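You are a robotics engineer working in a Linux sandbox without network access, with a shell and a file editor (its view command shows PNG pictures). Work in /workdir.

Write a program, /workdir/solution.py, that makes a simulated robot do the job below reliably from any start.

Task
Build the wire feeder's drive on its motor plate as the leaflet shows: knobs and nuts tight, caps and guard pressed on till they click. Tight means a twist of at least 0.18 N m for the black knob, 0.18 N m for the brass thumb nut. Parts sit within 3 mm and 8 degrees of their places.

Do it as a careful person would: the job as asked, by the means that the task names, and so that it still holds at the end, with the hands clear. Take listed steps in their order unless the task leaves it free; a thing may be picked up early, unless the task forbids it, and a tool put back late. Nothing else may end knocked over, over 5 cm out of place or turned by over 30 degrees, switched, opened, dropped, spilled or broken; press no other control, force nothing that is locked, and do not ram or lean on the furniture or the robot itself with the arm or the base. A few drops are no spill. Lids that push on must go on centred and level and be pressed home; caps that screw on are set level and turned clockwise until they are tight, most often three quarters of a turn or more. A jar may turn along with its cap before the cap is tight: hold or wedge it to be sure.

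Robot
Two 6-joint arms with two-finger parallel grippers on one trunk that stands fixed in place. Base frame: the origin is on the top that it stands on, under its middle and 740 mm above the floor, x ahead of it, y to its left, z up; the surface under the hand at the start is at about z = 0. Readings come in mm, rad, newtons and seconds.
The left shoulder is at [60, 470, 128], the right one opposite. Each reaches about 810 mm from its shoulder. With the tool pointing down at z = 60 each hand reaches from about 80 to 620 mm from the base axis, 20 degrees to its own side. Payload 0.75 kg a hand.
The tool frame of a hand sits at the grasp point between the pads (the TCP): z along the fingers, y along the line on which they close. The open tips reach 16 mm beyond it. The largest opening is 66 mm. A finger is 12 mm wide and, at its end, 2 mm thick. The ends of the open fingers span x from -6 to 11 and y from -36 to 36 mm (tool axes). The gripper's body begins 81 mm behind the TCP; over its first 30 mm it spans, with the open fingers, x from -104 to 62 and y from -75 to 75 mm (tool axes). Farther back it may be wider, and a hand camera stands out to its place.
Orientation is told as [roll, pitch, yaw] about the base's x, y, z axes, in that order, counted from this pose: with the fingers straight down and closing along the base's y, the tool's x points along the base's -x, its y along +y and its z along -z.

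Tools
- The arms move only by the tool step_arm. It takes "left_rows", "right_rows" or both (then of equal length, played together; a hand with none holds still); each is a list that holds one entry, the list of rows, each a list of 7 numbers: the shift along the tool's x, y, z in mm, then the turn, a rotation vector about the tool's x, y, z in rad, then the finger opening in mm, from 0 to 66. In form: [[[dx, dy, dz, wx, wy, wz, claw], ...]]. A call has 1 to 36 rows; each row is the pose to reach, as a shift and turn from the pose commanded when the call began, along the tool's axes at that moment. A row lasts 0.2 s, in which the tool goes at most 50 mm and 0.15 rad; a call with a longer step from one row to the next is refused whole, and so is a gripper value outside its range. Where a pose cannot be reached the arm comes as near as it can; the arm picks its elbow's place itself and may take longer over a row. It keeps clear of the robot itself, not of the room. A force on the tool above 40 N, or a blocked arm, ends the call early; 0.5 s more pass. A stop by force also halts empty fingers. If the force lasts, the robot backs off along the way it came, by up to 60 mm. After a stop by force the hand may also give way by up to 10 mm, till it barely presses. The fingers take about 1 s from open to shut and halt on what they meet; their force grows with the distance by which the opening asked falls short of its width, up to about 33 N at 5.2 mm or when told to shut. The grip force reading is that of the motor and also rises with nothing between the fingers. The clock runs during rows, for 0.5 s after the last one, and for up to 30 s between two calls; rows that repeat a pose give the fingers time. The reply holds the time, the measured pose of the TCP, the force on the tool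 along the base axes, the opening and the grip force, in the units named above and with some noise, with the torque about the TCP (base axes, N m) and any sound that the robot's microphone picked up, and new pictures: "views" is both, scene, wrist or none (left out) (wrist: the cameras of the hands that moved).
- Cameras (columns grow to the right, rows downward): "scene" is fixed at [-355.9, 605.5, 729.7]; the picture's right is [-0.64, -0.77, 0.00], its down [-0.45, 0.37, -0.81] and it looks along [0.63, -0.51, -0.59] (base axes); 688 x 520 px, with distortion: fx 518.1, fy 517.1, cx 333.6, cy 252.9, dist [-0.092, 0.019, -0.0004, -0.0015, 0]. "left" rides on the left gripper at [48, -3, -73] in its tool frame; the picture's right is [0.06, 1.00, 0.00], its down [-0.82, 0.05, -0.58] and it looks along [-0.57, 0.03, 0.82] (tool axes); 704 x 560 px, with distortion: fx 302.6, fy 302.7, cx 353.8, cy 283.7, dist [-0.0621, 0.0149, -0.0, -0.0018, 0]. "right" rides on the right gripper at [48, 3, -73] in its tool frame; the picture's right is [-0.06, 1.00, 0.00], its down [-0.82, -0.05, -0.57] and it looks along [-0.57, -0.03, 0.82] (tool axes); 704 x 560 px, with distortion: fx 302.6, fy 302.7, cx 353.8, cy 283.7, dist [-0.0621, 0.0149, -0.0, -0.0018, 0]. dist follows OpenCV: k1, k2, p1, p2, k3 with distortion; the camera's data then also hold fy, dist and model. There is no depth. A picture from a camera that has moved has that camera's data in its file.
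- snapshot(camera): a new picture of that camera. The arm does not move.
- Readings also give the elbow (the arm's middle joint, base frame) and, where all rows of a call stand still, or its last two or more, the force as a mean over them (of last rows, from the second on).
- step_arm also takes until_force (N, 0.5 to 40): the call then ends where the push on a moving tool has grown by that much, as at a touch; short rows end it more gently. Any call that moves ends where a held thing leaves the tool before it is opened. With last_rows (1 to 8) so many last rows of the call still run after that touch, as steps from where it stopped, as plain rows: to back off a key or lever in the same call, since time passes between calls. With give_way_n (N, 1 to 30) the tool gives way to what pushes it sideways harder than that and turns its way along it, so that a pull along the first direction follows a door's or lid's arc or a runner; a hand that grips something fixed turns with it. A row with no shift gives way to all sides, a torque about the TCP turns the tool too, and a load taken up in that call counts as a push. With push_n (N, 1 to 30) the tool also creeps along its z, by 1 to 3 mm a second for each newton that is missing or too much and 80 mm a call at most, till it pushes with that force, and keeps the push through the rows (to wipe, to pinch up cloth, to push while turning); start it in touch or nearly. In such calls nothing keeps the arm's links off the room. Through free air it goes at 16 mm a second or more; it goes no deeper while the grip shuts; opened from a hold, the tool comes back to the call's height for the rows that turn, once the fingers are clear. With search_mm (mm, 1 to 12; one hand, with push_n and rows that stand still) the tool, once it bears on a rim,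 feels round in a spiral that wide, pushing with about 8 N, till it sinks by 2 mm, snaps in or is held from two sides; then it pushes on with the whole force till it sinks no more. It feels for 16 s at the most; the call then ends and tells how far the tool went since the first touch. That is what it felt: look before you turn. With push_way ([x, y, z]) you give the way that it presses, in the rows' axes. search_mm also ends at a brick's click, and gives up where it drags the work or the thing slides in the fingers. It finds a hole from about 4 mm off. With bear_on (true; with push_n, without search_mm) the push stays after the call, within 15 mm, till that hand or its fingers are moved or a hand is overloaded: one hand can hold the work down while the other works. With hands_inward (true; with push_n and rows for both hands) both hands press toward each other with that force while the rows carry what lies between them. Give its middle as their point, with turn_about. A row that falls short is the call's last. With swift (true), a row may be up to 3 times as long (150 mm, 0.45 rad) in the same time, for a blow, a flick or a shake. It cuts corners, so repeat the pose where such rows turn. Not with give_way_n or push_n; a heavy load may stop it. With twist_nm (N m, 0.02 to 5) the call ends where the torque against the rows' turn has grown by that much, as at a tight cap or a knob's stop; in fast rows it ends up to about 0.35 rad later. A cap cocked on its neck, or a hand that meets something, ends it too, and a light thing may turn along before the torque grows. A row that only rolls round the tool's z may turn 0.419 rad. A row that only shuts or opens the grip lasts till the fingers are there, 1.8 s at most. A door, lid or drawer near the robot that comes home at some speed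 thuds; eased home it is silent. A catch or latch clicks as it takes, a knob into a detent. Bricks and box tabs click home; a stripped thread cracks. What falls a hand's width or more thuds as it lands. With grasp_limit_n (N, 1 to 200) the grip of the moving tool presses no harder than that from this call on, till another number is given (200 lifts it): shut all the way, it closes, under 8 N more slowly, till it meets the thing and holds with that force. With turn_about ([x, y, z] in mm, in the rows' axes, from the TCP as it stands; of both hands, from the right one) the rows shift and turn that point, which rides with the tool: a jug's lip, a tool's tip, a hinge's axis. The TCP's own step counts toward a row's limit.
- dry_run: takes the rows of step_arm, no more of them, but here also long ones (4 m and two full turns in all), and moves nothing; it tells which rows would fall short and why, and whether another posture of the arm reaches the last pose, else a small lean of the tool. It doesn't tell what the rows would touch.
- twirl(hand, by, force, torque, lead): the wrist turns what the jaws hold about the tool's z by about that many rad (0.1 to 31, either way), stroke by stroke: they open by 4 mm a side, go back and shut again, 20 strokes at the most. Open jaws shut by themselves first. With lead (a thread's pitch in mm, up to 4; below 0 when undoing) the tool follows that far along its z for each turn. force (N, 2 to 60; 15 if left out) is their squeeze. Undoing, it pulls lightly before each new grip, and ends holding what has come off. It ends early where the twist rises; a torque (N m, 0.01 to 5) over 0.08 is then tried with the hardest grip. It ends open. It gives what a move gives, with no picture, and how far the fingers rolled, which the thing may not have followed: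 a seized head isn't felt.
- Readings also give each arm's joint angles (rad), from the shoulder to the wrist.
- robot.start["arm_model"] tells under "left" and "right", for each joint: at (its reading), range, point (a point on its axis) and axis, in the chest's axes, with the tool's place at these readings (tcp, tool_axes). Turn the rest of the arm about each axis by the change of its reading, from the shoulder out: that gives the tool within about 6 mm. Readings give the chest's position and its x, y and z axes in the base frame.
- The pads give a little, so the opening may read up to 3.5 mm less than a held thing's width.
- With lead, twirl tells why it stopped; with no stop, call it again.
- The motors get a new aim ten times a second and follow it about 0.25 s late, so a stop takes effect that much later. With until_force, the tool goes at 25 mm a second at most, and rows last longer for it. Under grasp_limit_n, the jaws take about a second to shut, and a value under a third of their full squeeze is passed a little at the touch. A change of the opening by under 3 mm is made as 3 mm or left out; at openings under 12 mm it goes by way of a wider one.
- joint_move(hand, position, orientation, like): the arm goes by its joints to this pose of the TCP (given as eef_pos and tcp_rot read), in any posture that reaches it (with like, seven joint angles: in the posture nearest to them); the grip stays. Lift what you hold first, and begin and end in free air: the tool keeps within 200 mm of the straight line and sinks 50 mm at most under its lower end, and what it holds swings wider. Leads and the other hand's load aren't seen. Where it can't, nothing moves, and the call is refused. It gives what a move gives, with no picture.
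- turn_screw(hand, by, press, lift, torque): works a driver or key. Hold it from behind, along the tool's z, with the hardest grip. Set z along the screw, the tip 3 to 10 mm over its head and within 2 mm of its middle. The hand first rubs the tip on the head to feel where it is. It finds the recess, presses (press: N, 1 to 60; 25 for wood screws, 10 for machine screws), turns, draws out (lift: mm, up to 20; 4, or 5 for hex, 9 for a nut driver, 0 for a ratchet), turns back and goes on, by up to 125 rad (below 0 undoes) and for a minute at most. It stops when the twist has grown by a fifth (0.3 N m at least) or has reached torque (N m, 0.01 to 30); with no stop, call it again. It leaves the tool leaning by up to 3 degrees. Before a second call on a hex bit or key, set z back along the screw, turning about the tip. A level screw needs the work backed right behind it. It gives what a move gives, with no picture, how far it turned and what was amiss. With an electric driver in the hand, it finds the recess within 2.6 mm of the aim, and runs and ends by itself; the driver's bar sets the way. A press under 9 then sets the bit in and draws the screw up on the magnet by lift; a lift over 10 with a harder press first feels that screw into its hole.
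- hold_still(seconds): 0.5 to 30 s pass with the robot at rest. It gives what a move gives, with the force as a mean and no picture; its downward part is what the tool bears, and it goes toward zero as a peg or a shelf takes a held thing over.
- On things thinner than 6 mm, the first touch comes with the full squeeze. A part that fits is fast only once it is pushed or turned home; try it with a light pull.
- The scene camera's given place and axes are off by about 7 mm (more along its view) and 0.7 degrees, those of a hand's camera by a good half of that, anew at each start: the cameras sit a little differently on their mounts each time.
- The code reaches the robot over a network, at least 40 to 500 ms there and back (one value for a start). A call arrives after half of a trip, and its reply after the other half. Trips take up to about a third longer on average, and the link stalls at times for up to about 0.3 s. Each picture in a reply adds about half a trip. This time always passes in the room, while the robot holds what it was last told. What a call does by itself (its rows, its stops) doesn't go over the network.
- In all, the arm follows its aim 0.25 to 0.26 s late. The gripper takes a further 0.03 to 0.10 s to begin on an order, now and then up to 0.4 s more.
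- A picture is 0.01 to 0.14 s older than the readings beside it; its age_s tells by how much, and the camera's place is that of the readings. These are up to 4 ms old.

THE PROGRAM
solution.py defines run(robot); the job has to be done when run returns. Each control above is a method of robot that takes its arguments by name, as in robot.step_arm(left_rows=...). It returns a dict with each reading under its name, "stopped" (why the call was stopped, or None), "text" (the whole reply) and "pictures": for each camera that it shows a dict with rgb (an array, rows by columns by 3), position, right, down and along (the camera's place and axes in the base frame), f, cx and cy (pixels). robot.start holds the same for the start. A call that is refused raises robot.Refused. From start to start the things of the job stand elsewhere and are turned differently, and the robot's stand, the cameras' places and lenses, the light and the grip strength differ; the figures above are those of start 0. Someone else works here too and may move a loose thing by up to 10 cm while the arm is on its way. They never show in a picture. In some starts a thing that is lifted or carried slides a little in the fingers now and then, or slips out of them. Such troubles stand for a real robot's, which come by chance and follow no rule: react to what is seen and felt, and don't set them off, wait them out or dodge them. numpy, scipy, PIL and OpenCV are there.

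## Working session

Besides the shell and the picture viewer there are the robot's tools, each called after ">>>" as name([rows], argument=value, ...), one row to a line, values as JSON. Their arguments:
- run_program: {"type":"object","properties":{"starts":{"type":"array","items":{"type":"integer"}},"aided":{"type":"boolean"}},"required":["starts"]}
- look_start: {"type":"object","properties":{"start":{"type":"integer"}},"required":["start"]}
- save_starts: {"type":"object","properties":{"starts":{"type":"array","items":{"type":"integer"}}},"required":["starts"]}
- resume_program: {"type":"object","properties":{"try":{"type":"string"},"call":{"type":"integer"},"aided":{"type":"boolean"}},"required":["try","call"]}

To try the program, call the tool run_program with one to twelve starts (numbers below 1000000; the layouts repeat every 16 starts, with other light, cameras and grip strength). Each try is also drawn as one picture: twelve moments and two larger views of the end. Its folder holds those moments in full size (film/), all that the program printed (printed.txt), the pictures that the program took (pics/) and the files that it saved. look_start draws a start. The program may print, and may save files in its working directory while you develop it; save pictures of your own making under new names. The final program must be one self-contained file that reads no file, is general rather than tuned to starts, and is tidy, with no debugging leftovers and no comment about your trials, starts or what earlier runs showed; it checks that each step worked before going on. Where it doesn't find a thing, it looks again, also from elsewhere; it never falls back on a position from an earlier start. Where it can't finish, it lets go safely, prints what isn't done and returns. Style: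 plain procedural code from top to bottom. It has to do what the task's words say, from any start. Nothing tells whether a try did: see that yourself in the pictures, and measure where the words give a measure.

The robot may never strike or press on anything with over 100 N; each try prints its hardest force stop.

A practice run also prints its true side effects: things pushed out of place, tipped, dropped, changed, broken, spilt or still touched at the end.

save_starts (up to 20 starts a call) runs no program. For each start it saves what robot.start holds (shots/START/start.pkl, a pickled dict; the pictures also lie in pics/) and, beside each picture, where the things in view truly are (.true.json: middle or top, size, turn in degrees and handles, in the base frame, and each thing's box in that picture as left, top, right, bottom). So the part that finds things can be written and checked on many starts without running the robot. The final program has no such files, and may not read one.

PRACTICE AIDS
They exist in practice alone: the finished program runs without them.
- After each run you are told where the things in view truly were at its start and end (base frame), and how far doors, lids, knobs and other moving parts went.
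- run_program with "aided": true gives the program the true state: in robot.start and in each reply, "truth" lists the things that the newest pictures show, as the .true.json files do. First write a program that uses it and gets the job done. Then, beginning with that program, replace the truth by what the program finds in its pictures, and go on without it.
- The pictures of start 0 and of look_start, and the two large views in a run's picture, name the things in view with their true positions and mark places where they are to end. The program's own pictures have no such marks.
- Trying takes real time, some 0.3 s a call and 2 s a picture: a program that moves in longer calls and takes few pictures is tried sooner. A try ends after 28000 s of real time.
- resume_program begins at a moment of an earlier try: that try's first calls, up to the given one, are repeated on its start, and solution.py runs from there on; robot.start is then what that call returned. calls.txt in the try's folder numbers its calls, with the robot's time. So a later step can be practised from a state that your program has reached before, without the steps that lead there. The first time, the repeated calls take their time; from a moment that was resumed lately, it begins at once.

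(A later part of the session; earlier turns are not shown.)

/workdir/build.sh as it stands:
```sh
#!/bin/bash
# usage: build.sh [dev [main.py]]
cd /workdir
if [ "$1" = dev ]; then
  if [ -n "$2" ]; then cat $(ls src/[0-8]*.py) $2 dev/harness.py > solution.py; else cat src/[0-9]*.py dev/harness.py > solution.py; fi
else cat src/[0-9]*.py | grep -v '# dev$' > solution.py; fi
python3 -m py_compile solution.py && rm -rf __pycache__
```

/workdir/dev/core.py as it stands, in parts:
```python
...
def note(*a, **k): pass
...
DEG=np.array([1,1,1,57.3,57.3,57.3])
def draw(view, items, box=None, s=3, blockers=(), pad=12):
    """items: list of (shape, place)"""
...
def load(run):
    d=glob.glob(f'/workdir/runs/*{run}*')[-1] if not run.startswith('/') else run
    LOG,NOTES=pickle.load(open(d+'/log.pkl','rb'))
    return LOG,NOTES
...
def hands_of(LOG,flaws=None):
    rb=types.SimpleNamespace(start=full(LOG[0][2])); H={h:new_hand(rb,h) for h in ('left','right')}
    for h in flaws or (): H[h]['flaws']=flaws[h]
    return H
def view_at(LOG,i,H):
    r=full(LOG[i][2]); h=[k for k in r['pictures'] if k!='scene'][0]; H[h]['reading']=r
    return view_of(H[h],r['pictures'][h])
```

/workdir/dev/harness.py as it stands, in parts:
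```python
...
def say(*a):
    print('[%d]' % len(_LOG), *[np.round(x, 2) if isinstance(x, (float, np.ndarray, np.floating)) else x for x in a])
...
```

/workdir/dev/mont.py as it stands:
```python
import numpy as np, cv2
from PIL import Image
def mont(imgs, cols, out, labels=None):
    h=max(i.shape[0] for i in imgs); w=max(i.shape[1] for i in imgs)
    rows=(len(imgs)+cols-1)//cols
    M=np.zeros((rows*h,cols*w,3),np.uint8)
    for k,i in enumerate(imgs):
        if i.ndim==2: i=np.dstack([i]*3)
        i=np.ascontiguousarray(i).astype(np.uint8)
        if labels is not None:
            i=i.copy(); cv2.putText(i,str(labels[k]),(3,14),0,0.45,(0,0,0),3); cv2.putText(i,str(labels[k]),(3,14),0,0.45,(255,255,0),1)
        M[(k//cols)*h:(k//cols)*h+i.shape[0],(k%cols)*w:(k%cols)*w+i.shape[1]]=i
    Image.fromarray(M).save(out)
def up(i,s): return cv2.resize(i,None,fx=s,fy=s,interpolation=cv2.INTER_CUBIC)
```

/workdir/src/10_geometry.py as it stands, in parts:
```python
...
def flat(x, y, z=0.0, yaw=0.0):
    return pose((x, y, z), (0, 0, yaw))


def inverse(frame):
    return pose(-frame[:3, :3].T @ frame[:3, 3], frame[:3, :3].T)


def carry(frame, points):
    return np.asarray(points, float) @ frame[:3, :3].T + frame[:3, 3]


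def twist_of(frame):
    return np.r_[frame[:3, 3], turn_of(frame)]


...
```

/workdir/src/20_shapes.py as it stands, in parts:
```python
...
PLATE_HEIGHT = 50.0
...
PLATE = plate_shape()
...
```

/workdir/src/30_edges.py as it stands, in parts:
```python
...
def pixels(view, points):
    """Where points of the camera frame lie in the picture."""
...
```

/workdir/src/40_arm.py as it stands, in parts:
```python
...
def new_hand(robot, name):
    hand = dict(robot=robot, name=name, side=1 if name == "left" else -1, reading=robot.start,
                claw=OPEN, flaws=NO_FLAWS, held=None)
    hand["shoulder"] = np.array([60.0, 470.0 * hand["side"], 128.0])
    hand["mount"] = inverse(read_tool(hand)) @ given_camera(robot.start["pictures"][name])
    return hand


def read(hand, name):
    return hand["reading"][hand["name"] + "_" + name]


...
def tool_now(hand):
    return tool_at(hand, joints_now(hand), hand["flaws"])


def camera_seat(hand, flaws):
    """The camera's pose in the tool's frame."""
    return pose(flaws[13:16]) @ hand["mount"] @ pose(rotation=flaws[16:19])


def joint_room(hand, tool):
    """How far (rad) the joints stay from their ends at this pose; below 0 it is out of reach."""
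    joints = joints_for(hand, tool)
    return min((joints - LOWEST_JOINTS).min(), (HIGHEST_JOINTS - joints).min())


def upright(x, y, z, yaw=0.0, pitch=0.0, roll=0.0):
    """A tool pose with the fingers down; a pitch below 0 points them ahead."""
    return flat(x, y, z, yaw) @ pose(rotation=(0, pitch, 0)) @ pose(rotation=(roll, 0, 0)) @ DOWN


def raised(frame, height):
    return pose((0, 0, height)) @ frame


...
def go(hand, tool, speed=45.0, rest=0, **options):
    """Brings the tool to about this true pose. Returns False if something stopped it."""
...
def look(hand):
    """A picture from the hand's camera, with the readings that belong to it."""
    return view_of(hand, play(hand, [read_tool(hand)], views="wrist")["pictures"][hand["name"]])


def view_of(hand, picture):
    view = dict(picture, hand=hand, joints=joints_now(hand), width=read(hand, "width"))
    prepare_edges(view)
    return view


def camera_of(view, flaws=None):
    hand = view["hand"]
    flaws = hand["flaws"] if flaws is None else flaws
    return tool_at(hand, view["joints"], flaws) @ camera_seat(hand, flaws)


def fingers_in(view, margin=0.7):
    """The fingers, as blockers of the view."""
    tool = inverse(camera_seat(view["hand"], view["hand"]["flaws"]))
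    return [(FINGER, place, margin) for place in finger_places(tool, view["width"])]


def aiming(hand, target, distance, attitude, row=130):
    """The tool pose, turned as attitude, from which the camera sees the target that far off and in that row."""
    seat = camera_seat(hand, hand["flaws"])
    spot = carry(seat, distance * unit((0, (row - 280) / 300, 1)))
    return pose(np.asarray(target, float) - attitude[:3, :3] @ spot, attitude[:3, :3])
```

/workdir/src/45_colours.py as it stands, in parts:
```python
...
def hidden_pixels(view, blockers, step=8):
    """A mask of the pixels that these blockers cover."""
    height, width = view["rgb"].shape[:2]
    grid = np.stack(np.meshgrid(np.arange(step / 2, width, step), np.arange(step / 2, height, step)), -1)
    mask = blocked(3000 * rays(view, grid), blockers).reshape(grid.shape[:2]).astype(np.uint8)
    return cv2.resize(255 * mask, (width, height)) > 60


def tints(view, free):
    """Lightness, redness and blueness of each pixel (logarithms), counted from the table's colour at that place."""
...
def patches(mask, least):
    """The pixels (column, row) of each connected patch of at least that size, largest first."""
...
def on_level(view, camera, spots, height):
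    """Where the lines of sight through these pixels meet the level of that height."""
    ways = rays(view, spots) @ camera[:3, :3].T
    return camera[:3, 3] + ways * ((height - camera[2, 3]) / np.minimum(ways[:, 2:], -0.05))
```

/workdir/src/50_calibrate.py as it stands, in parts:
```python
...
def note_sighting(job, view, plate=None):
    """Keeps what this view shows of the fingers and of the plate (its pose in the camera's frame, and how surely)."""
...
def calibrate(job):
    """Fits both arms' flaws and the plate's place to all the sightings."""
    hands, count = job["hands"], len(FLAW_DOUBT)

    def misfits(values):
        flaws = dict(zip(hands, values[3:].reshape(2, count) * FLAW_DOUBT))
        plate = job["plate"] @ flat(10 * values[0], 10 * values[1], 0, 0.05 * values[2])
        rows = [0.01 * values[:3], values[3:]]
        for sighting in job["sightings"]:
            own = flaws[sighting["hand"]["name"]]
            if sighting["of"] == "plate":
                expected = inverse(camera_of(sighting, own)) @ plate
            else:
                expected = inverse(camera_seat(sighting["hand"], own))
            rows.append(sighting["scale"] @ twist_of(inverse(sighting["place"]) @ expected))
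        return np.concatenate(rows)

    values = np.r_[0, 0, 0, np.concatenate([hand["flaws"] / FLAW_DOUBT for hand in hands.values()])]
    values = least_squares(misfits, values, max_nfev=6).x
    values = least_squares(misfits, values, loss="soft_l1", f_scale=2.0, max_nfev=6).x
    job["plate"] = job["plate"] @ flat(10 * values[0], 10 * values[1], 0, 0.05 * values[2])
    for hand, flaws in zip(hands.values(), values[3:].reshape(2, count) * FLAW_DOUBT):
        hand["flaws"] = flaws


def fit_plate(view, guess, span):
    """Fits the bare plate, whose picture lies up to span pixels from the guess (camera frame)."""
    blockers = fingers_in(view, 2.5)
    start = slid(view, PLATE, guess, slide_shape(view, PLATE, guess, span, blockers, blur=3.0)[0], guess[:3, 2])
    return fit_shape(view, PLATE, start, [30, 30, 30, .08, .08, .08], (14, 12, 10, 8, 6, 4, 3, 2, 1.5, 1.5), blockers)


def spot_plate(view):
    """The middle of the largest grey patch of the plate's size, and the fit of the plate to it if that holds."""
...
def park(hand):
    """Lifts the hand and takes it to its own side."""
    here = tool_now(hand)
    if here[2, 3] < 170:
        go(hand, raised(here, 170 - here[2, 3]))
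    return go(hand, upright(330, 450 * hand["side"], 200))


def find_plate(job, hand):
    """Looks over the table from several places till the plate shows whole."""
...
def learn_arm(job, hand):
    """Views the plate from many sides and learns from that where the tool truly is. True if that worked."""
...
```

>>> run_program(starts=[0,11,5,8], aided=true)

```text
start 0: the program ran to its end; ended at 52 s after 22 calls; force stops 0; side effects: none; picture: runs/007_start0/film.png
truly, at the start (base frame, mm): brass pinion middle [460.0, 466.0, 10.0], turned 3.0 degrees; blue inlet guide middle [431.0, 142.0, 14.0], turned 4.0 degrees; black middle guide middle [147.0, -109.0, 14.0], turned 175.0 degrees; brass outlet guide middle [181.0, -347.0, 14.0], turned -5.0 degrees; white gear middle [270.0, 351.0, 11.0], turned -32.0 degrees; yellow drive roll middle [378.0, 271.0, 6.0], turned 135.0 degrees; green pressure arm middle [483.0, 351.0, 16.0], turned -175.0 degrees; silver pressure roll middle [163.0, 234.0, 6.0], turned 1.0 degrees; white gear middle [189.0, -190.0, 11.0], turned -33.0 degrees; yellow drive roll middle [204.0, -97.0, 6.0], turned 17.0 degrees; green pressure arm middle [488.0, -270.0, 16.0], turned 56.0 degrees; silver pressure roll middle [278.0, -214.0, 6.0], turned -61.0 degrees; black knob middle [453.0, -28.0, 14.0], turned 66.0 degrees; red cap middle [450.0, 83.0, 7.0], turned 43.0 degrees; brass thumb nut middle [408.0, 445.0, 9.0], turned 134.0 degrees; black knob middle [368.0, -112.0, 14.0], turned 6.0 degrees
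truly, at the end (base frame, mm): brass pinion middle [460.0, 466.0, 10.0], turned 3.0 degrees; blue inlet guide middle [431.0, 142.0, 14.0], turned 4.0 degrees; black middle guide middle [147.0, -109.0, 14.0], turned 175.0 degrees; brass outlet guide middle [181.0, -347.0, 14.0], turned -5.0 degrees; white gear middle [270.0, 351.0, 11.0], turned -32.0 degrees; yellow drive roll middle [378.0, 271.0, 6.0], turned 135.0 degrees; green pressure arm middle [483.0, 351.0, 16.0], turned -175.0 degrees; silver pressure roll middle [163.0, 234.0, 6.0], turned 1.0 degrees; white gear middle [189.0, -190.0, 11.0], turned -33.0 degrees; yellow drive roll middle [204.0, -97.0, 6.0], turned 17.0 degrees; green pressure arm middle [488.0, -270.0, 16.0], turned 56.0 degrees; silver pressure roll middle [278.0, -214.0, 6.0], turned -61.0 degrees; black knob middle [453.0, -28.0, 14.0], turned 66.0 degrees; red cap middle [450.0, 83.0, 7.0], turned 43.0 degrees; brass thumb nut middle [408.0, 445.0, 9.0], turned 134.0 degrees; black knob middle [368.0, -112.0, 14.0], turned 6.0 degrees
no plate
cpu 1

start 11: the program ran to its end; ended at 27 s after 14 calls; force stops 0; side effects: none; picture: runs/007_start11/film.png
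truly, at the start (base frame, mm): brass pinion middle [277.0, 297.0, 10.0], turned -17.0 degrees; blue inlet guide middle [306.0, 524.0, 14.0], turned 127.0 degrees; brass outlet guide middle [441.0, -262.0, 14.0], turned 81.0 degrees; white gear middle [213.0, 440.0, 11.0], turned 53.0 degrees; yellow drive roll middle [445.0, 117.0, 6.0], turned 144.0 degrees; green pressure arm middle [492.0, 391.0, 16.0], turned -11.0 degrees; silver pressure roll middle [436.0, 181.0, 6.0], turned -75.0 degrees; white gear middle [385.0, 7.0, 11.0], turned -166.0 degrees; yellow drive roll middle [361.0, -234.0, 6.0], turned -63.0 degrees; green pressure arm middle [259.0, -107.0, 16.0], turned 113.0 degrees; silver pressure roll middle [192.0, -71.0, 6.0], turned 3.0 degrees; black knob middle [360.0, 310.0, 14.0], turned -180.0 degrees; red cap middle [353.0, 461.0, 7.0], turned 2.0 degrees; brass thumb nut middle [136.0, 218.0, 9.0], turned 31.0 degrees; black knob middle [98.0, -150.0, 14.0], turned -103.0 degrees; red cap middle [486.0, 253.0, 7.0], turned 62.0 degrees
truly, at the end (base frame, mm): brass pinion middle [277.0, 297.0, 10.0], turned -17.0 degrees; blue inlet guide middle [306.0, 524.0, 14.0], turned 127.0 degrees; black middle guide middle [186.0, -331.0, 14.0], turned 40.0 degrees; brass outlet guide middle [441.0, -262.0, 14.0], turned 81.0 degrees; white gear middle [213.0, 440.0, 11.0], turned 53.0 degrees; yellow drive roll middle [445.0, 117.0, 6.0], turned 144.0 degrees; green pressure arm middle [492.0, 391.0, 16.0], turned -11.0 degrees; silver pressure roll middle [436.0, 181.0, 6.0], turned -75.0 degrees; white gear middle [385.0, 7.0, 11.0], turned -166.0 degrees; yellow drive roll middle [361.0, -234.0, 6.0], turned -63.0 degrees; green pressure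 arm middle [259.0, -107.0, 16.0], turned 113.0 degrees; silver pressure roll middle [192.0, -71.0, 6.0], turned 3.0 degrees; black knob middle [360.0, 310.0, 14.0], turned -180.0 degrees; red cap middle [353.0, 461.0, 7.0], turned 2.0 degrees; brass thumb nut middle [136.0, 218.0, 9.0], turned 31.0 degrees; black knob middle [98.0, -150.0, 14.0], turned -103.0 degrees
no plate
cpu 1

start 5: the program ran to its end; ended at 158 s after 66 calls; force stops 0; side effects: none; picture: runs/007_start5/film.png
truly, at the start (base frame, mm): brass pinion middle [297.0, 55.0, 10.0], turned 81.0 degrees; blue inlet guide middle [367.0, 325.0, 14.0], turned 133.0 degrees; black middle guide middle [160.0, -336.0, 14.0], turned -136.0 degrees; brass outlet guide middle [121.0, -22.0, 14.0], turned -98.0 degrees; white gear middle [326.0, 226.0, 11.0], turned 178.0 degrees; yellow drive roll middle [230.0, 236.0, 6.0], turned -54.0 degrees; green pressure arm middle [51.0, 161.0, 16.0], turned -85.0 degrees; silver pressure roll middle [365.0, 159.0, 6.0], turned 142.0 degrees; white gear middle [480.0, -192.0, 11.0], turned 153.0 degrees; yellow drive roll middle [353.0, -487.0, 6.0], turned 107.0 degrees; green pressure arm middle [255.0, -552.0, 16.0], turned -114.0 degrees; silver pressure roll middle [142.0, -253.0, 6.0], turned -83.0 degrees; black knob middle [477.0, 48.0, 14.0], turned 16.0 degrees; red cap middle [357.0, 87.0, 7.0], turned -61.0 degrees; brass thumb nut middle [588.0, 190.0, 9.0], turned 127.0 degrees; black knob middle [386.0, -37.0, 14.0], turned -13.0 degrees
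truly, at the end (base frame, mm): brass pinion middle [297.0, 55.0, 10.0], turned 81.0 degrees; blue inlet guide middle [367.0, 325.0, 14.0], turned 133.0 degrees; black middle guide middle [160.0, -336.0, 14.0], turned -136.0 degrees; brass outlet guide middle [121.0, -22.0, 14.0], turned -98.0 degrees; white gear middle [326.0, 226.0, 11.0], turned 178.0 degrees; yellow drive roll middle [230.0, 236.0, 6.0], turned -54.0 degrees; green pressure arm middle [51.0, 161.0, 16.0], turned -85.0 degrees; silver pressure roll middle [365.0, 159.0, 6.0], turned 142.0 degrees; white gear middle [480.0, -192.0, 11.0], turned 153.0 degrees; yellow drive roll middle [353.0, -487.0, 6.0], turned 107.0 degrees; green pressure arm middle [255.0, -552.0, 16.0], turned -114.0 degrees; silver pressure roll middle [142.0, -253.0, 6.0], turned -83.0 degrees; black knob middle [477.0, 48.0, 14.0], turned 16.0 degrees; red cap middle [357.0, 87.0, 7.0], turned -61.0 degrees; brass thumb nut middle [588.0, 190.0, 9.0], turned 127.0 degrees; black knob middle [386.0, -37.0, 14.0], turned -13.0 degrees
[5] plate [260.29 -97.22  50.     0.     0.     0.01]
[24] right True [-0.   -0.4   0.18  0.78  0.06  0.26  0.2  -0.42 -0.01 -0.26  0.76 -0.45  0.34  0.31 -0.31 -0.86  0.31 -0.33  0.13] [261.33 -97.4   50.     0.     0.     0.01]
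[56] left True [ 0.37 -0.21  0.09 -1.22  0.05  0.45  0.21  0.16 -0.15  0.01  0.13 -0.3  -0.08  0.87 -0.7  -1.33  0.25 -0.51  0.5 ] [ 266.42 -101.26   50.      0.      0.     -0.  ]
cpu 10

start 8: the program ran to its end; ended at 158 s after 67 calls; force stops 0; side effects: none; picture: runs/007_start8/film.png
truly, at the start (base frame, mm): brass pinion middle [415.0, 358.0, 10.0], turned 76.0 degrees; blue inlet guide middle [492.0, 313.0, 14.0], turned -129.0 degrees; black middle guide middle [458.0, -39.0, 14.0], turned 46.0 degrees; white gear middle [397.0, 250.0, 11.0], turned 123.0 degrees; yellow drive roll middle [250.0, 252.0, 6.0], turned 74.0 degrees; green pressure arm middle [348.0, 334.0, 16.0], turned -33.0 degrees; silver pressure roll middle [99.0, 352.0, 6.0], turned -27.0 degrees; white gear middle [131.0, -301.0, 11.0], turned 75.0 degrees; yellow drive roll middle [147.0, 3.0, 6.0], turned -31.0 degrees; green pressure arm middle [296.0, -128.0, 16.0], turned -93.0 degrees; silver pressure roll middle [368.0, 13.0, 6.0], turned 46.0 degrees; black knob middle [272.0, 375.0, 14.0], turned -172.0 degrees; red cap middle [441.0, 177.0, 7.0], turned 48.0 degrees; brass thumb nut middle [326.0, 224.0, 9.0], turned 125.0 degrees; black knob middle [218.0, -208.0, 14.0], turned -179.0 degrees; red cap middle [366.0, -48.0, 7.0], turned -160.0 degrees
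truly, at the end (base frame, mm): brass pinion middle [415.0, 358.0, 10.0], turned 76.0 degrees; blue inlet guide middle [492.0, 313.0, 14.0], turned -129.0 degrees; brass outlet guide middle [574.0, -185.0, 14.0], turned 161.0 degrees; white gear middle [397.0, 250.0, 11.0], turned 123.0 degrees; yellow drive roll middle [250.0, 252.0, 6.0], turned 74.0 degrees; green pressure arm middle [348.0, 334.0, 16.0], turned -33.0 degrees; silver pressure roll middle [99.0, 352.0, 6.0], turned -27.0 degrees; white gear middle [131.0, -301.0, 11.0], turned 75.0 degrees; yellow drive roll middle [147.0, 3.0, 6.0], turned -31.0 degrees; green pressure arm middle [296.0, -128.0, 16.0], turned -93.0 degrees; silver pressure roll middle [368.0, 13.0, 6.0], turned 46.0 degrees; black knob middle [272.0, 375.0, 14.0], turned -172.0 degrees; red cap middle [441.0, 177.0, 7.0], turned 48.0 degrees; brass thumb nut middle [326.0, 224.0, 9.0], turned 125.0 degrees; black knob middle [218.0, -208.0, 14.0], turned -179.0 degrees; red cap middle [366.0, -48.0, 7.0], turned -160.0 degrees
[7] plate [260.48 109.66  50.     0.     0.    -0.03]
[26] right True [ 0.   -0.42  0.29  1.74 -0.36 -0.73  0.51  0.3  -0.17 -0.09  0.37 -0.89  0.45 -0.4   0.27  0.03 -0.45 -0.02 -0.49] [253.53 106.64  50.     0.     0.     0.02]
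[57] left True [-0.02 -0.31  0.18  0.05 -0.27  0.99  0.11 -0.04 -0.05  0.32  0.5  -0.33 -0.15  0.18  0.04  0.07  0.48  0.26  0.42] [267.66 101.36  50.     0.     0.    -0.  ]
cpu 10
```

```bash
cd /workdir/dev && cat > t.py <<'E'
from core import *
ims=[]
for run in ('007_start0','007_start11'):
    LOG,N=load(run); H=hands_of(LOG)
    I=[i for i in range(1,len(LOG)) if LOG[i][2].get('pictures')][:3]
    for i in I:
        v=view_at(LOG,i,H); free=~hidden_pixels(v,fingers_in(v,4)); t=tints(v,free)
        im=np.clip(128+t*[150,400,400],0,255)*free[...,None]
        ims+=[draw(v,[],s=0.45),up(im.astype(np.uint8),0.45)]
mont(ims,6,'../pics/t.png')
E
python3 t.py
```

```text
(no output)
```

View /workdir/pics/t.png

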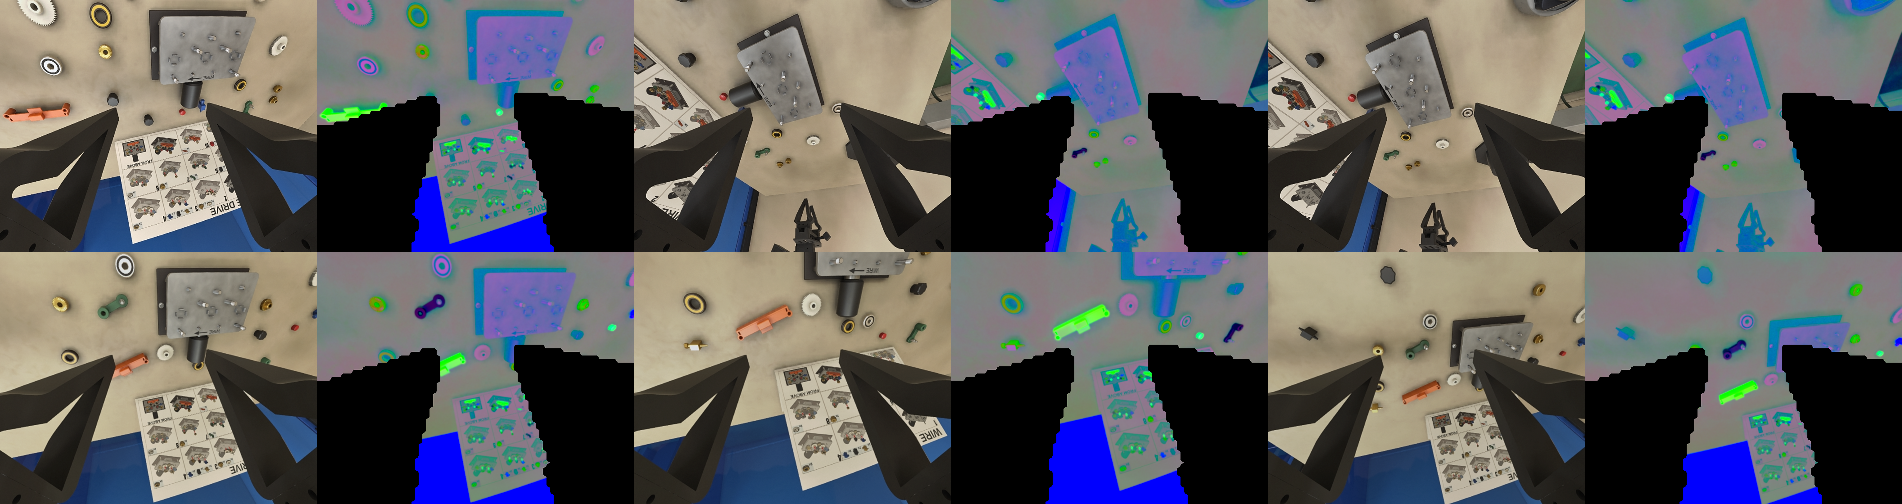

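```bash
cd /workdir/dev && cat > t.py <<'E'
from core import *
ims=[]
for run in ('007_start0','007_start11'):
    LOG,N=load(run); H=hands_of(LOG)
    I=[i for i in range(1,len(LOG)) if LOG[i][2].get('pictures')][:2]
    for i in I:
        v=view_at(LOG,i,H); free=~hidden_pixels(v,fingers_in(v,4)); light,red,blue=np.moveaxis(tints(v,free),2,0)
        grey = free & (blue > 0.13) & (blue < 0.5) & (red < -0.03) & (red > -0.3) & (np.abs(light) < 0.6)
        grey = cv2.morphologyEx(grey.astype(np.uint8), cv2.MORPH_OPEN, np.ones((7, 7), np.uint8))
        camera=camera_of(v)
        for patch in patches(grey,1500)[:1]:
            points = on_level(v, camera, patch[::5], PLATE_HEIGHT)
            middle, size, angle = cv2.minAreaRect(points[:, :2].astype(np.float32))
            print(np.array(middle),np.array(size),angle,[np.percentile(a[patch[:,1],patch[:,0]],[5,50,95]) for a in (light,red,blue)])
            yaw = np.radians(angle + (90 if size[0] > size[1] else 0))
            fits = [fit_plate(v, inverse(camera) @ flat(*middle, PLATE_HEIGHT, yaw + half), 15) for half in (0, np.pi)]
            print([f[1] for f in fits]); ims.append(draw(v,[(PLATE,max(fits,key=lambda f:f[1])[0])],s=470))
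mont(ims,4,'../pics/t.png')
E
python3 t.py
```

```text
[231.13  36.03] [87.49 42.86] 88.93870544433594 [array([-0.04,  0.01,  0.09]), array([-0.07, -0.07, -0.06]), array([0.13, 0.14, 0.14])]
[np.float64(0.13189382712642278), np.float64(0.11846657968880875)]
[218.19  41.4 ] [26.62 97.06] 0.7905206084251404 [array([-0.07,  0.  ,  0.1 ]), array([-0.08, -0.07, -0.06]), array([0.13, 0.14, 0.15])]
[np.float64(0.11534546647931511), np.float64(0.11567662229263044)]
```

View /workdir/pics/t.png

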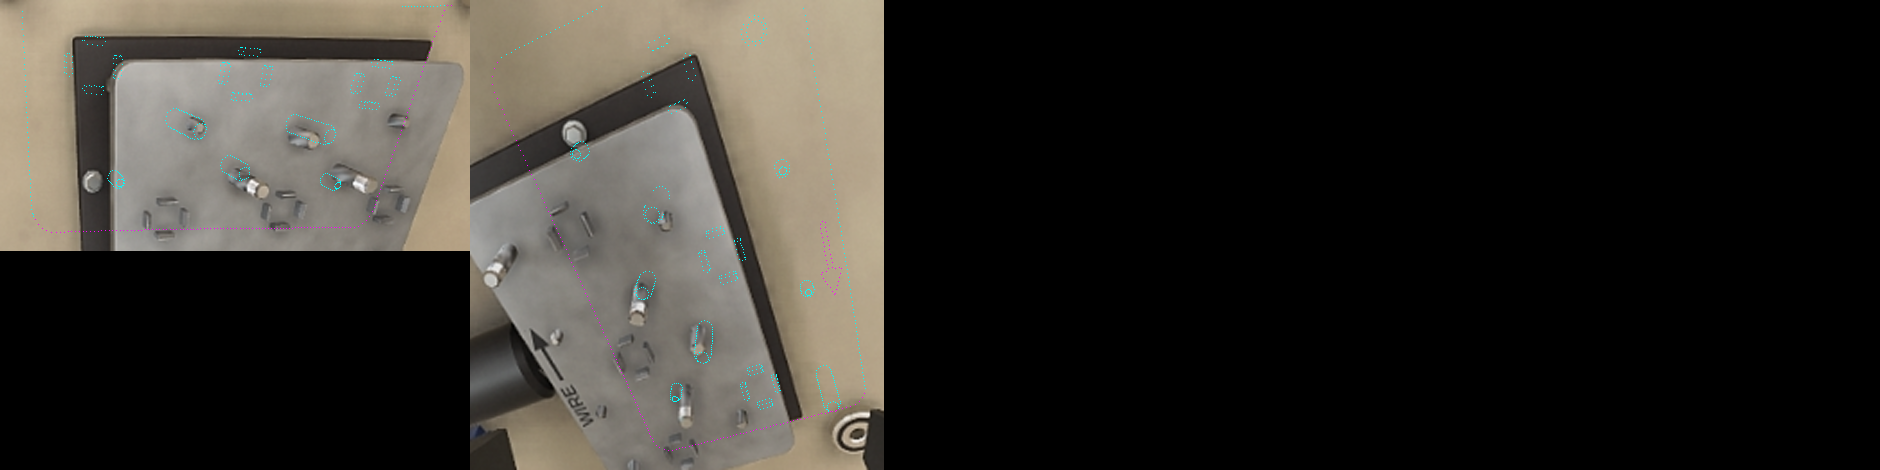

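```bash
cd /workdir/dev && python3 - <<'E'
p='/workdir/src/50_calibrate.py'; s=open(p).read()
s=s.replace("grey = free & (blue > 0.13) & (blue < 0.5) & (red < -0.03) & (red > -0.3) & (np.abs(light) < 0.6)","grey = free & (blue - red > 0.11) & (blue - red < 0.7) & (blue > 0.05) & (np.abs(light) < 0.55)")
open(p,'w').write(s)
E
cat > t.py <<'E'
from core import *
for run in ('007_start0','007_start11'):
    LOG,N=load(run); H=hands_of(LOG)
    for i in [i for i in range(1,len(LOG)) if LOG[i][2].get('pictures')][:2]:
        v=view_at(LOG,i,H); hint,fit=spot_plate(v); print(hint,fit is not None)
for run in ('007_start5','007_start8'):
    LOG,N=load(run); _,plate,flaws,S=N[-1][1]; H=hands_of(LOG,flaws)
    print(twist_of(plate))
    for s in S:
        s['hand']=H[s['hand']]
        if s['of']=='plate':
            print(s['hand']['name'],np.degrees(s['joints']).round(0),twist_of(inverse(plate)@camera_of(s)@s['place'])*DEG)
    for h in H: print(np.std([twist_of(camera_seat(H[h],H[h]['flaws'])@s['place'])*DEG for s in S if s['of']=='fingers' and s['hand'] is H[h]],0),np.mean([twist_of(camera_seat(H[h],H[h]['flaws'])@s['place'])*DEG for s in S if s['of']=='fingers' and s['hand'] is H[h]],0))
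E
python3 t.py
```

```text
[269.77  88.71  50.  ] True
[266.65  84.81  50.  ] True
[277.19 110.32  50.  ] True
[326.03 109.38  50.  ] False
[ 266.42 -101.26   50.      0.      0.     -0.  ]
right [64. 20. 62.  1. 83. 63.] [-0.09 -0.01 -0.79  0.21 -0.03  0.05]
right [62. 16. 68. -3. 88.  0.] [-0.22 -0.09 -0.44 -0.08 -0.4   0.05]
right [62. 21. 75. -3. 76. -1.] [ 0.27  0.5  -0.7   0.26 -0.27 -0.01]
right [ 53.  40.  50.  12. 100. -55.] [-0.2   0.43  0.48  0.44  0.17 -0.05]
right [ 70.  40.  49. -17. 101.  53.] [ 0.63 -0.22  0.61 -0.07  0.21 -0.12]
right [55. 32. 64.  3. 91. 89.] [ 0.13 -0.3  -0.26 -0.09 -0.05  0.01]
right [ 64. -28. 115.  -4.  55.   1.] [-0.15 -0.21  0.21 -0.03 -0.11 -0.07]
right [ 62.   2. 107.  -2.  42.  -1.] [-0.4  -0.1   0.28  0.02  0.13  0.06]
right [ 82.   7.  95. -29.  65.  14.] [-0.02  0.1   0.27 -0.07  0.09 -0.16]
right [ 69.  36.  57.  -7.  96. -85.] [-0.03  0.11 -0.05 -0.43 -0.25  0.1 ]
left [-71.  35.  44.   1.  82.   0.] [-0.39  0.32  0.1   0.01  0.42 -0.09]
left [-71.  51.  31.   2.  81.  -1.] [ 0.61 -0.4   0.05  0.05  0.01 -0.05]
left [-80.  54.  26.  21.  89. -58.] [0.31 0.49 0.78 0.1  0.14 0.06]
left [-63.  55.  23. -14.  90.  54.] [-0.48 -0.42  0.12  0.17 -0.44  0.12]
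left [-77.  53.  30.  10.  86.  89.] [-0.43 -0.14 -0.41 -0.   -0.23  0.05]
left [-71.   6.  88.   3.  49.  -1.] [ 0.11  0.31  0.06 -0.07  0.07  0.02]
left [-71.  35.  63.   3.  53.  -2.] [ 0.32 -0.13  0.43  0.2   0.16 -0.  ]
left [-58.  39.  50. -19.  73.   1.] [-0.27 -0.77 -0.44 -0.18 -0.08  0.04]
left [-65.  48.  38.  -4.  81. -86.] [ 0.1   0.57 -0.44 -0.36 -0.04 -0.05]
[1.52 1.68 4.51 0.04 0.08 0.61] [ 1.25 -1.24 -3.54  0.3   0.24 -0.38]
[0.03 0.05 0.13 0.09 0.03 0.05] [ 0.02  0.    0.    0.05  0.18 -0.01]
[267.66 101.36  50.     0.     0.    -0.  ]
right [66. 33. 43.  0. 89.  0.] [-0.27 -0.5  -0.32 -0.12 -0.39 -0.07]
right [71. 38. 38. -4. 86. -1.] [-0.07 -0.34  0.34 -0.13 -0.01 -0.  ]
right [71. 53. 27. -5. 84.  1.] [ 0.32  0.64 -0.46  0.16 -0.22  0.03]
right [ 62.  48.  39.  14.  78. -58.] [-0.26  0.32  0.41 -0.03  0.2  -0.05]
right [ 80.  46.  40. -24.  78.  62.] [0.41 0.02 0.02 0.22 0.09 0.  ]
right [65. 54. 23.  3. 91. 93.] [-0.01 -0.22 -0.13  0.13  0.01  0.14]
right [71.  8. 87. -5. 49.  2.] [-0.11 -0.49  0.1   0.09  0.05 -0.02]
right [71. 36. 61. -5. 54.  2.] [ 0.38  0.62 -0.25 -0.01 -0.06 -0.04]
right [ 84.  42.  44. -27.  77.   2.] [-0.23 -0.17  0.52 -0.19  0.   -0.17]
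right [ 77.  54.  27. -13.  87. -83.] [-0.31  0.03 -0.35  0.45 -0.22  0.08]
left [-62.  11.  73.   1.  88.  -1.] [ 0.04 -0.27 -0.06 -0.07  0.27  0.03]
left [-62.  21.  76.  -0.  77.  -1.] [ 0.1  -0.13  0.12  0.17  0.03  0.06]
left [-71.  37.  54.  14. 101. -57.] [0.26 0.09 0.73 0.1  0.24 0.12]
left [-53.  38.  53. -14. 101.  52.] [-0.5  -0.42  0.27  0.03 -0.17 -0.03]
left [-69.  29.  67.   6.  91.  87.] [-0.08 -0.07 -0.43  0.11 -0.47 -0.1 ]
left [-63. -32. 116.   0.  58.  -3.] [-0.57  0.8   0.49 -0.04 -0.05  0.01]
left [-61.  -0. 109.  -0.  44.  -2.] [ 0.1   0.15  0.16 -0.05  0.04 -0.01]
left [-41.   3.  97. -27.  66.  13.] [ 0.26 -0.73 -0.96 -0.35  0.07 -0.04]
left [-55.  33.  61.  -5.  96. -87.] [ 0.16  0.72 -0.22 -0.03 -0.16 -0.  ]
[0.05 0.09 0.14 0.16 0.03 0.09] [ 0.02 -0.01 -0.   -0.01  0.14 -0.02]
[0.03 0.06 0.08 0.11 0.04 0.07] [ 0.02 -0.   -0.02 -0.37  0.05  0.  ]
```

```bash
cd /workdir/dev && cat > t.py <<'E'
from core import *
ims=[]
for run in ('007_start5',):
    LOG,N=load(run); _,plate,flaws,S=N[-1][1]; H=hands_of(LOG,flaws)
    T=LOG[0][2]['truth']; T=T['things'] if isinstance(T,dict) else T
    for n,a,_ in N:
        if a[0]!='survey': continue
        v=view_at(LOG,n-1,H); C=camera_of(v); im=draw(v,[(PLATE,inverse(C)@plate)],box=(0,0,704,400),s=0.9)
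        for t in T:
            u=pixels(v,carry(inverse(C),t['centre']))*0.9
            cv2.drawMarker(im,(int(u[0]),int(u[1])),(0,0,255),cv2.MARKER_CROSS,8,1)
        ims.append(im)
mont(ims[:9],3,'../pics/t.png')
E
python3 t.py
```

```text
(no output)
```

View /workdir/pics/t.png

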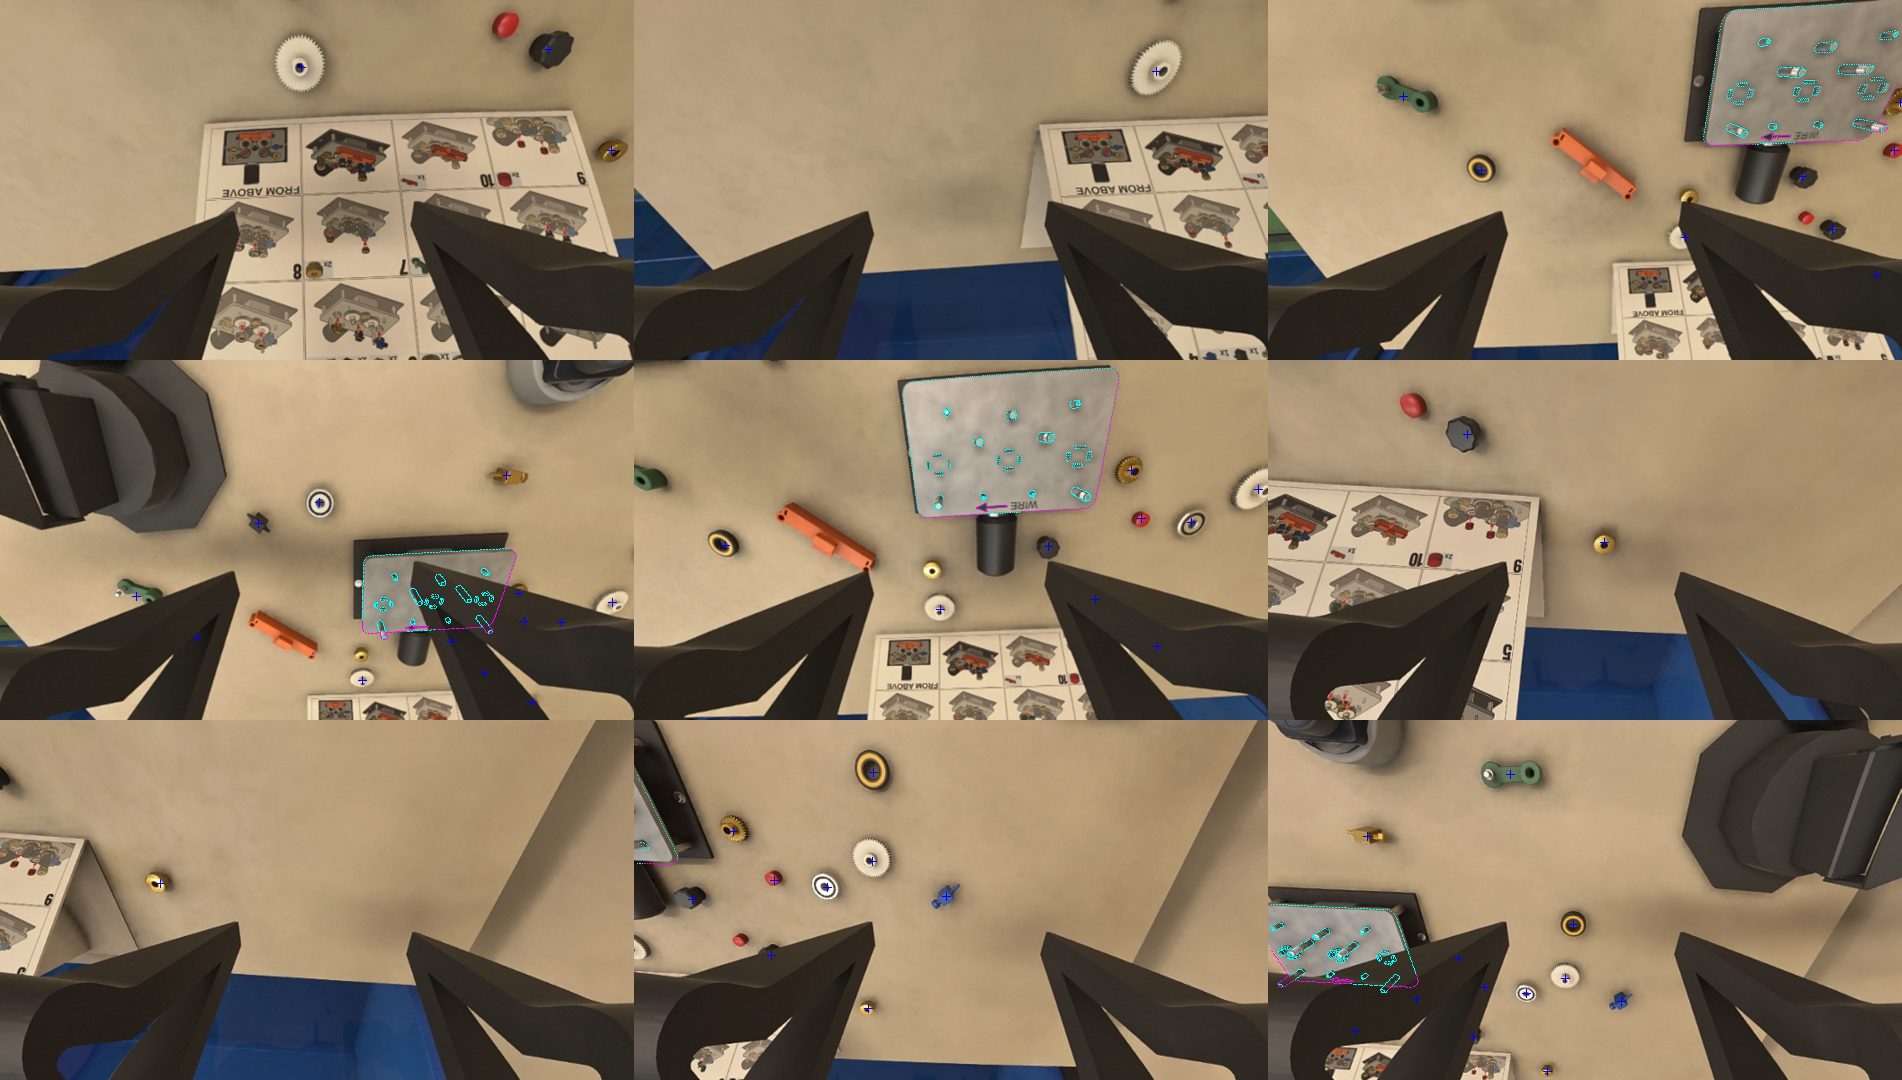

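```bash
cd /workdir && sed -i 's/loss="soft_l1", f_scale=2.0/loss="cauchy", f_scale=2.5/' src/50_calibrate.py && cat > dev/main1.py <<'E'

def run(robot):
    job = dict(hands={name: new_hand(robot, name) for name in ("left", "right")}, sightings=[], plate=np.eye(4))
    left, right = job["hands"].values()
    for hand in (left, right):
        note_sighting(job, view_of(hand, robot.start["pictures"][hand["name"]]))
    calibrate(job)
    park(left); park(right)
    if not find_plate(job, right):
        print('no plate'); return
    T = robot.start['truth']; T = T['things'] if isinstance(T, dict) else T
    three = any(t['centre'][:2] == [410.0, 355.0] for t in T)
    for hand in (right, left):
        ok = learn_arm(job, hand)
        s = hand['side']
        for x, y, z, pitch in ((260, 60, 270, -0.75), (380, 290, 300, -0.25), (260, 300, 310, 0), (100, 270, 310, 0.12)):
            go(hand, upright(x, y * s, z, 0, pitch), rest=1)
            view = look(hand); note('survey', hand['name'], view['joints'])
        park(hand)
        if three:
            TT = {'right':dict(guard=(380,-205,15),brass=(235,-358,14),black=(435,-315,14),gear=(377,-345,11),yellow=(361,-443,6),green=(228,-430,16),knob=(225,-229,14),nut=(305,-258,9),silver=(81,-149,6)),'left':dict(pinion=(410,355,10),blue=(117,197,14),cap=(108,249,7))}
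            for k, c in TT[hand['name']].items():
                b = np.arctan2(c[1] - 470 * s, c[0] - 60)
                for yaw, pit, d in ((0, 0.1, 130), (2.0, 0.0, 130), (-2.0, -0.3, 130), (0.7, -0.6, 135), (-0.7, -0.65, 135)):
                    tool = aiming(hand, c, d + (30 if k == 'guard' else 0), upright(0, 0, 0, b + yaw, pit), row=170)
                    if tool[2, 3] < 58: tool = aiming(hand, c, d + 30, upright(0, 0, 0, b + yaw, pit), row=170)
                    if joint_room(hand, tool) < 0 or tool[2, 3] < 55: continue
                    go(hand, raised(tool_now(hand), 130 - tool_now(hand)[2, 3])); go(hand, raised(tool, 130 - tool[2, 3])); go(hand, tool, rest=2)
                    look(hand); note('close', k, c)
            park(hand)
    say(ok, twist_of(job['plate']))
    note('job', job['plate'], {h: v['flaws'] for h, v in job['hands'].items()}, [dict(s, hand=s['hand']['name']) for s in job['sightings']])
E
./build.sh dev dev/main1.py
```

```text
(no output)
```

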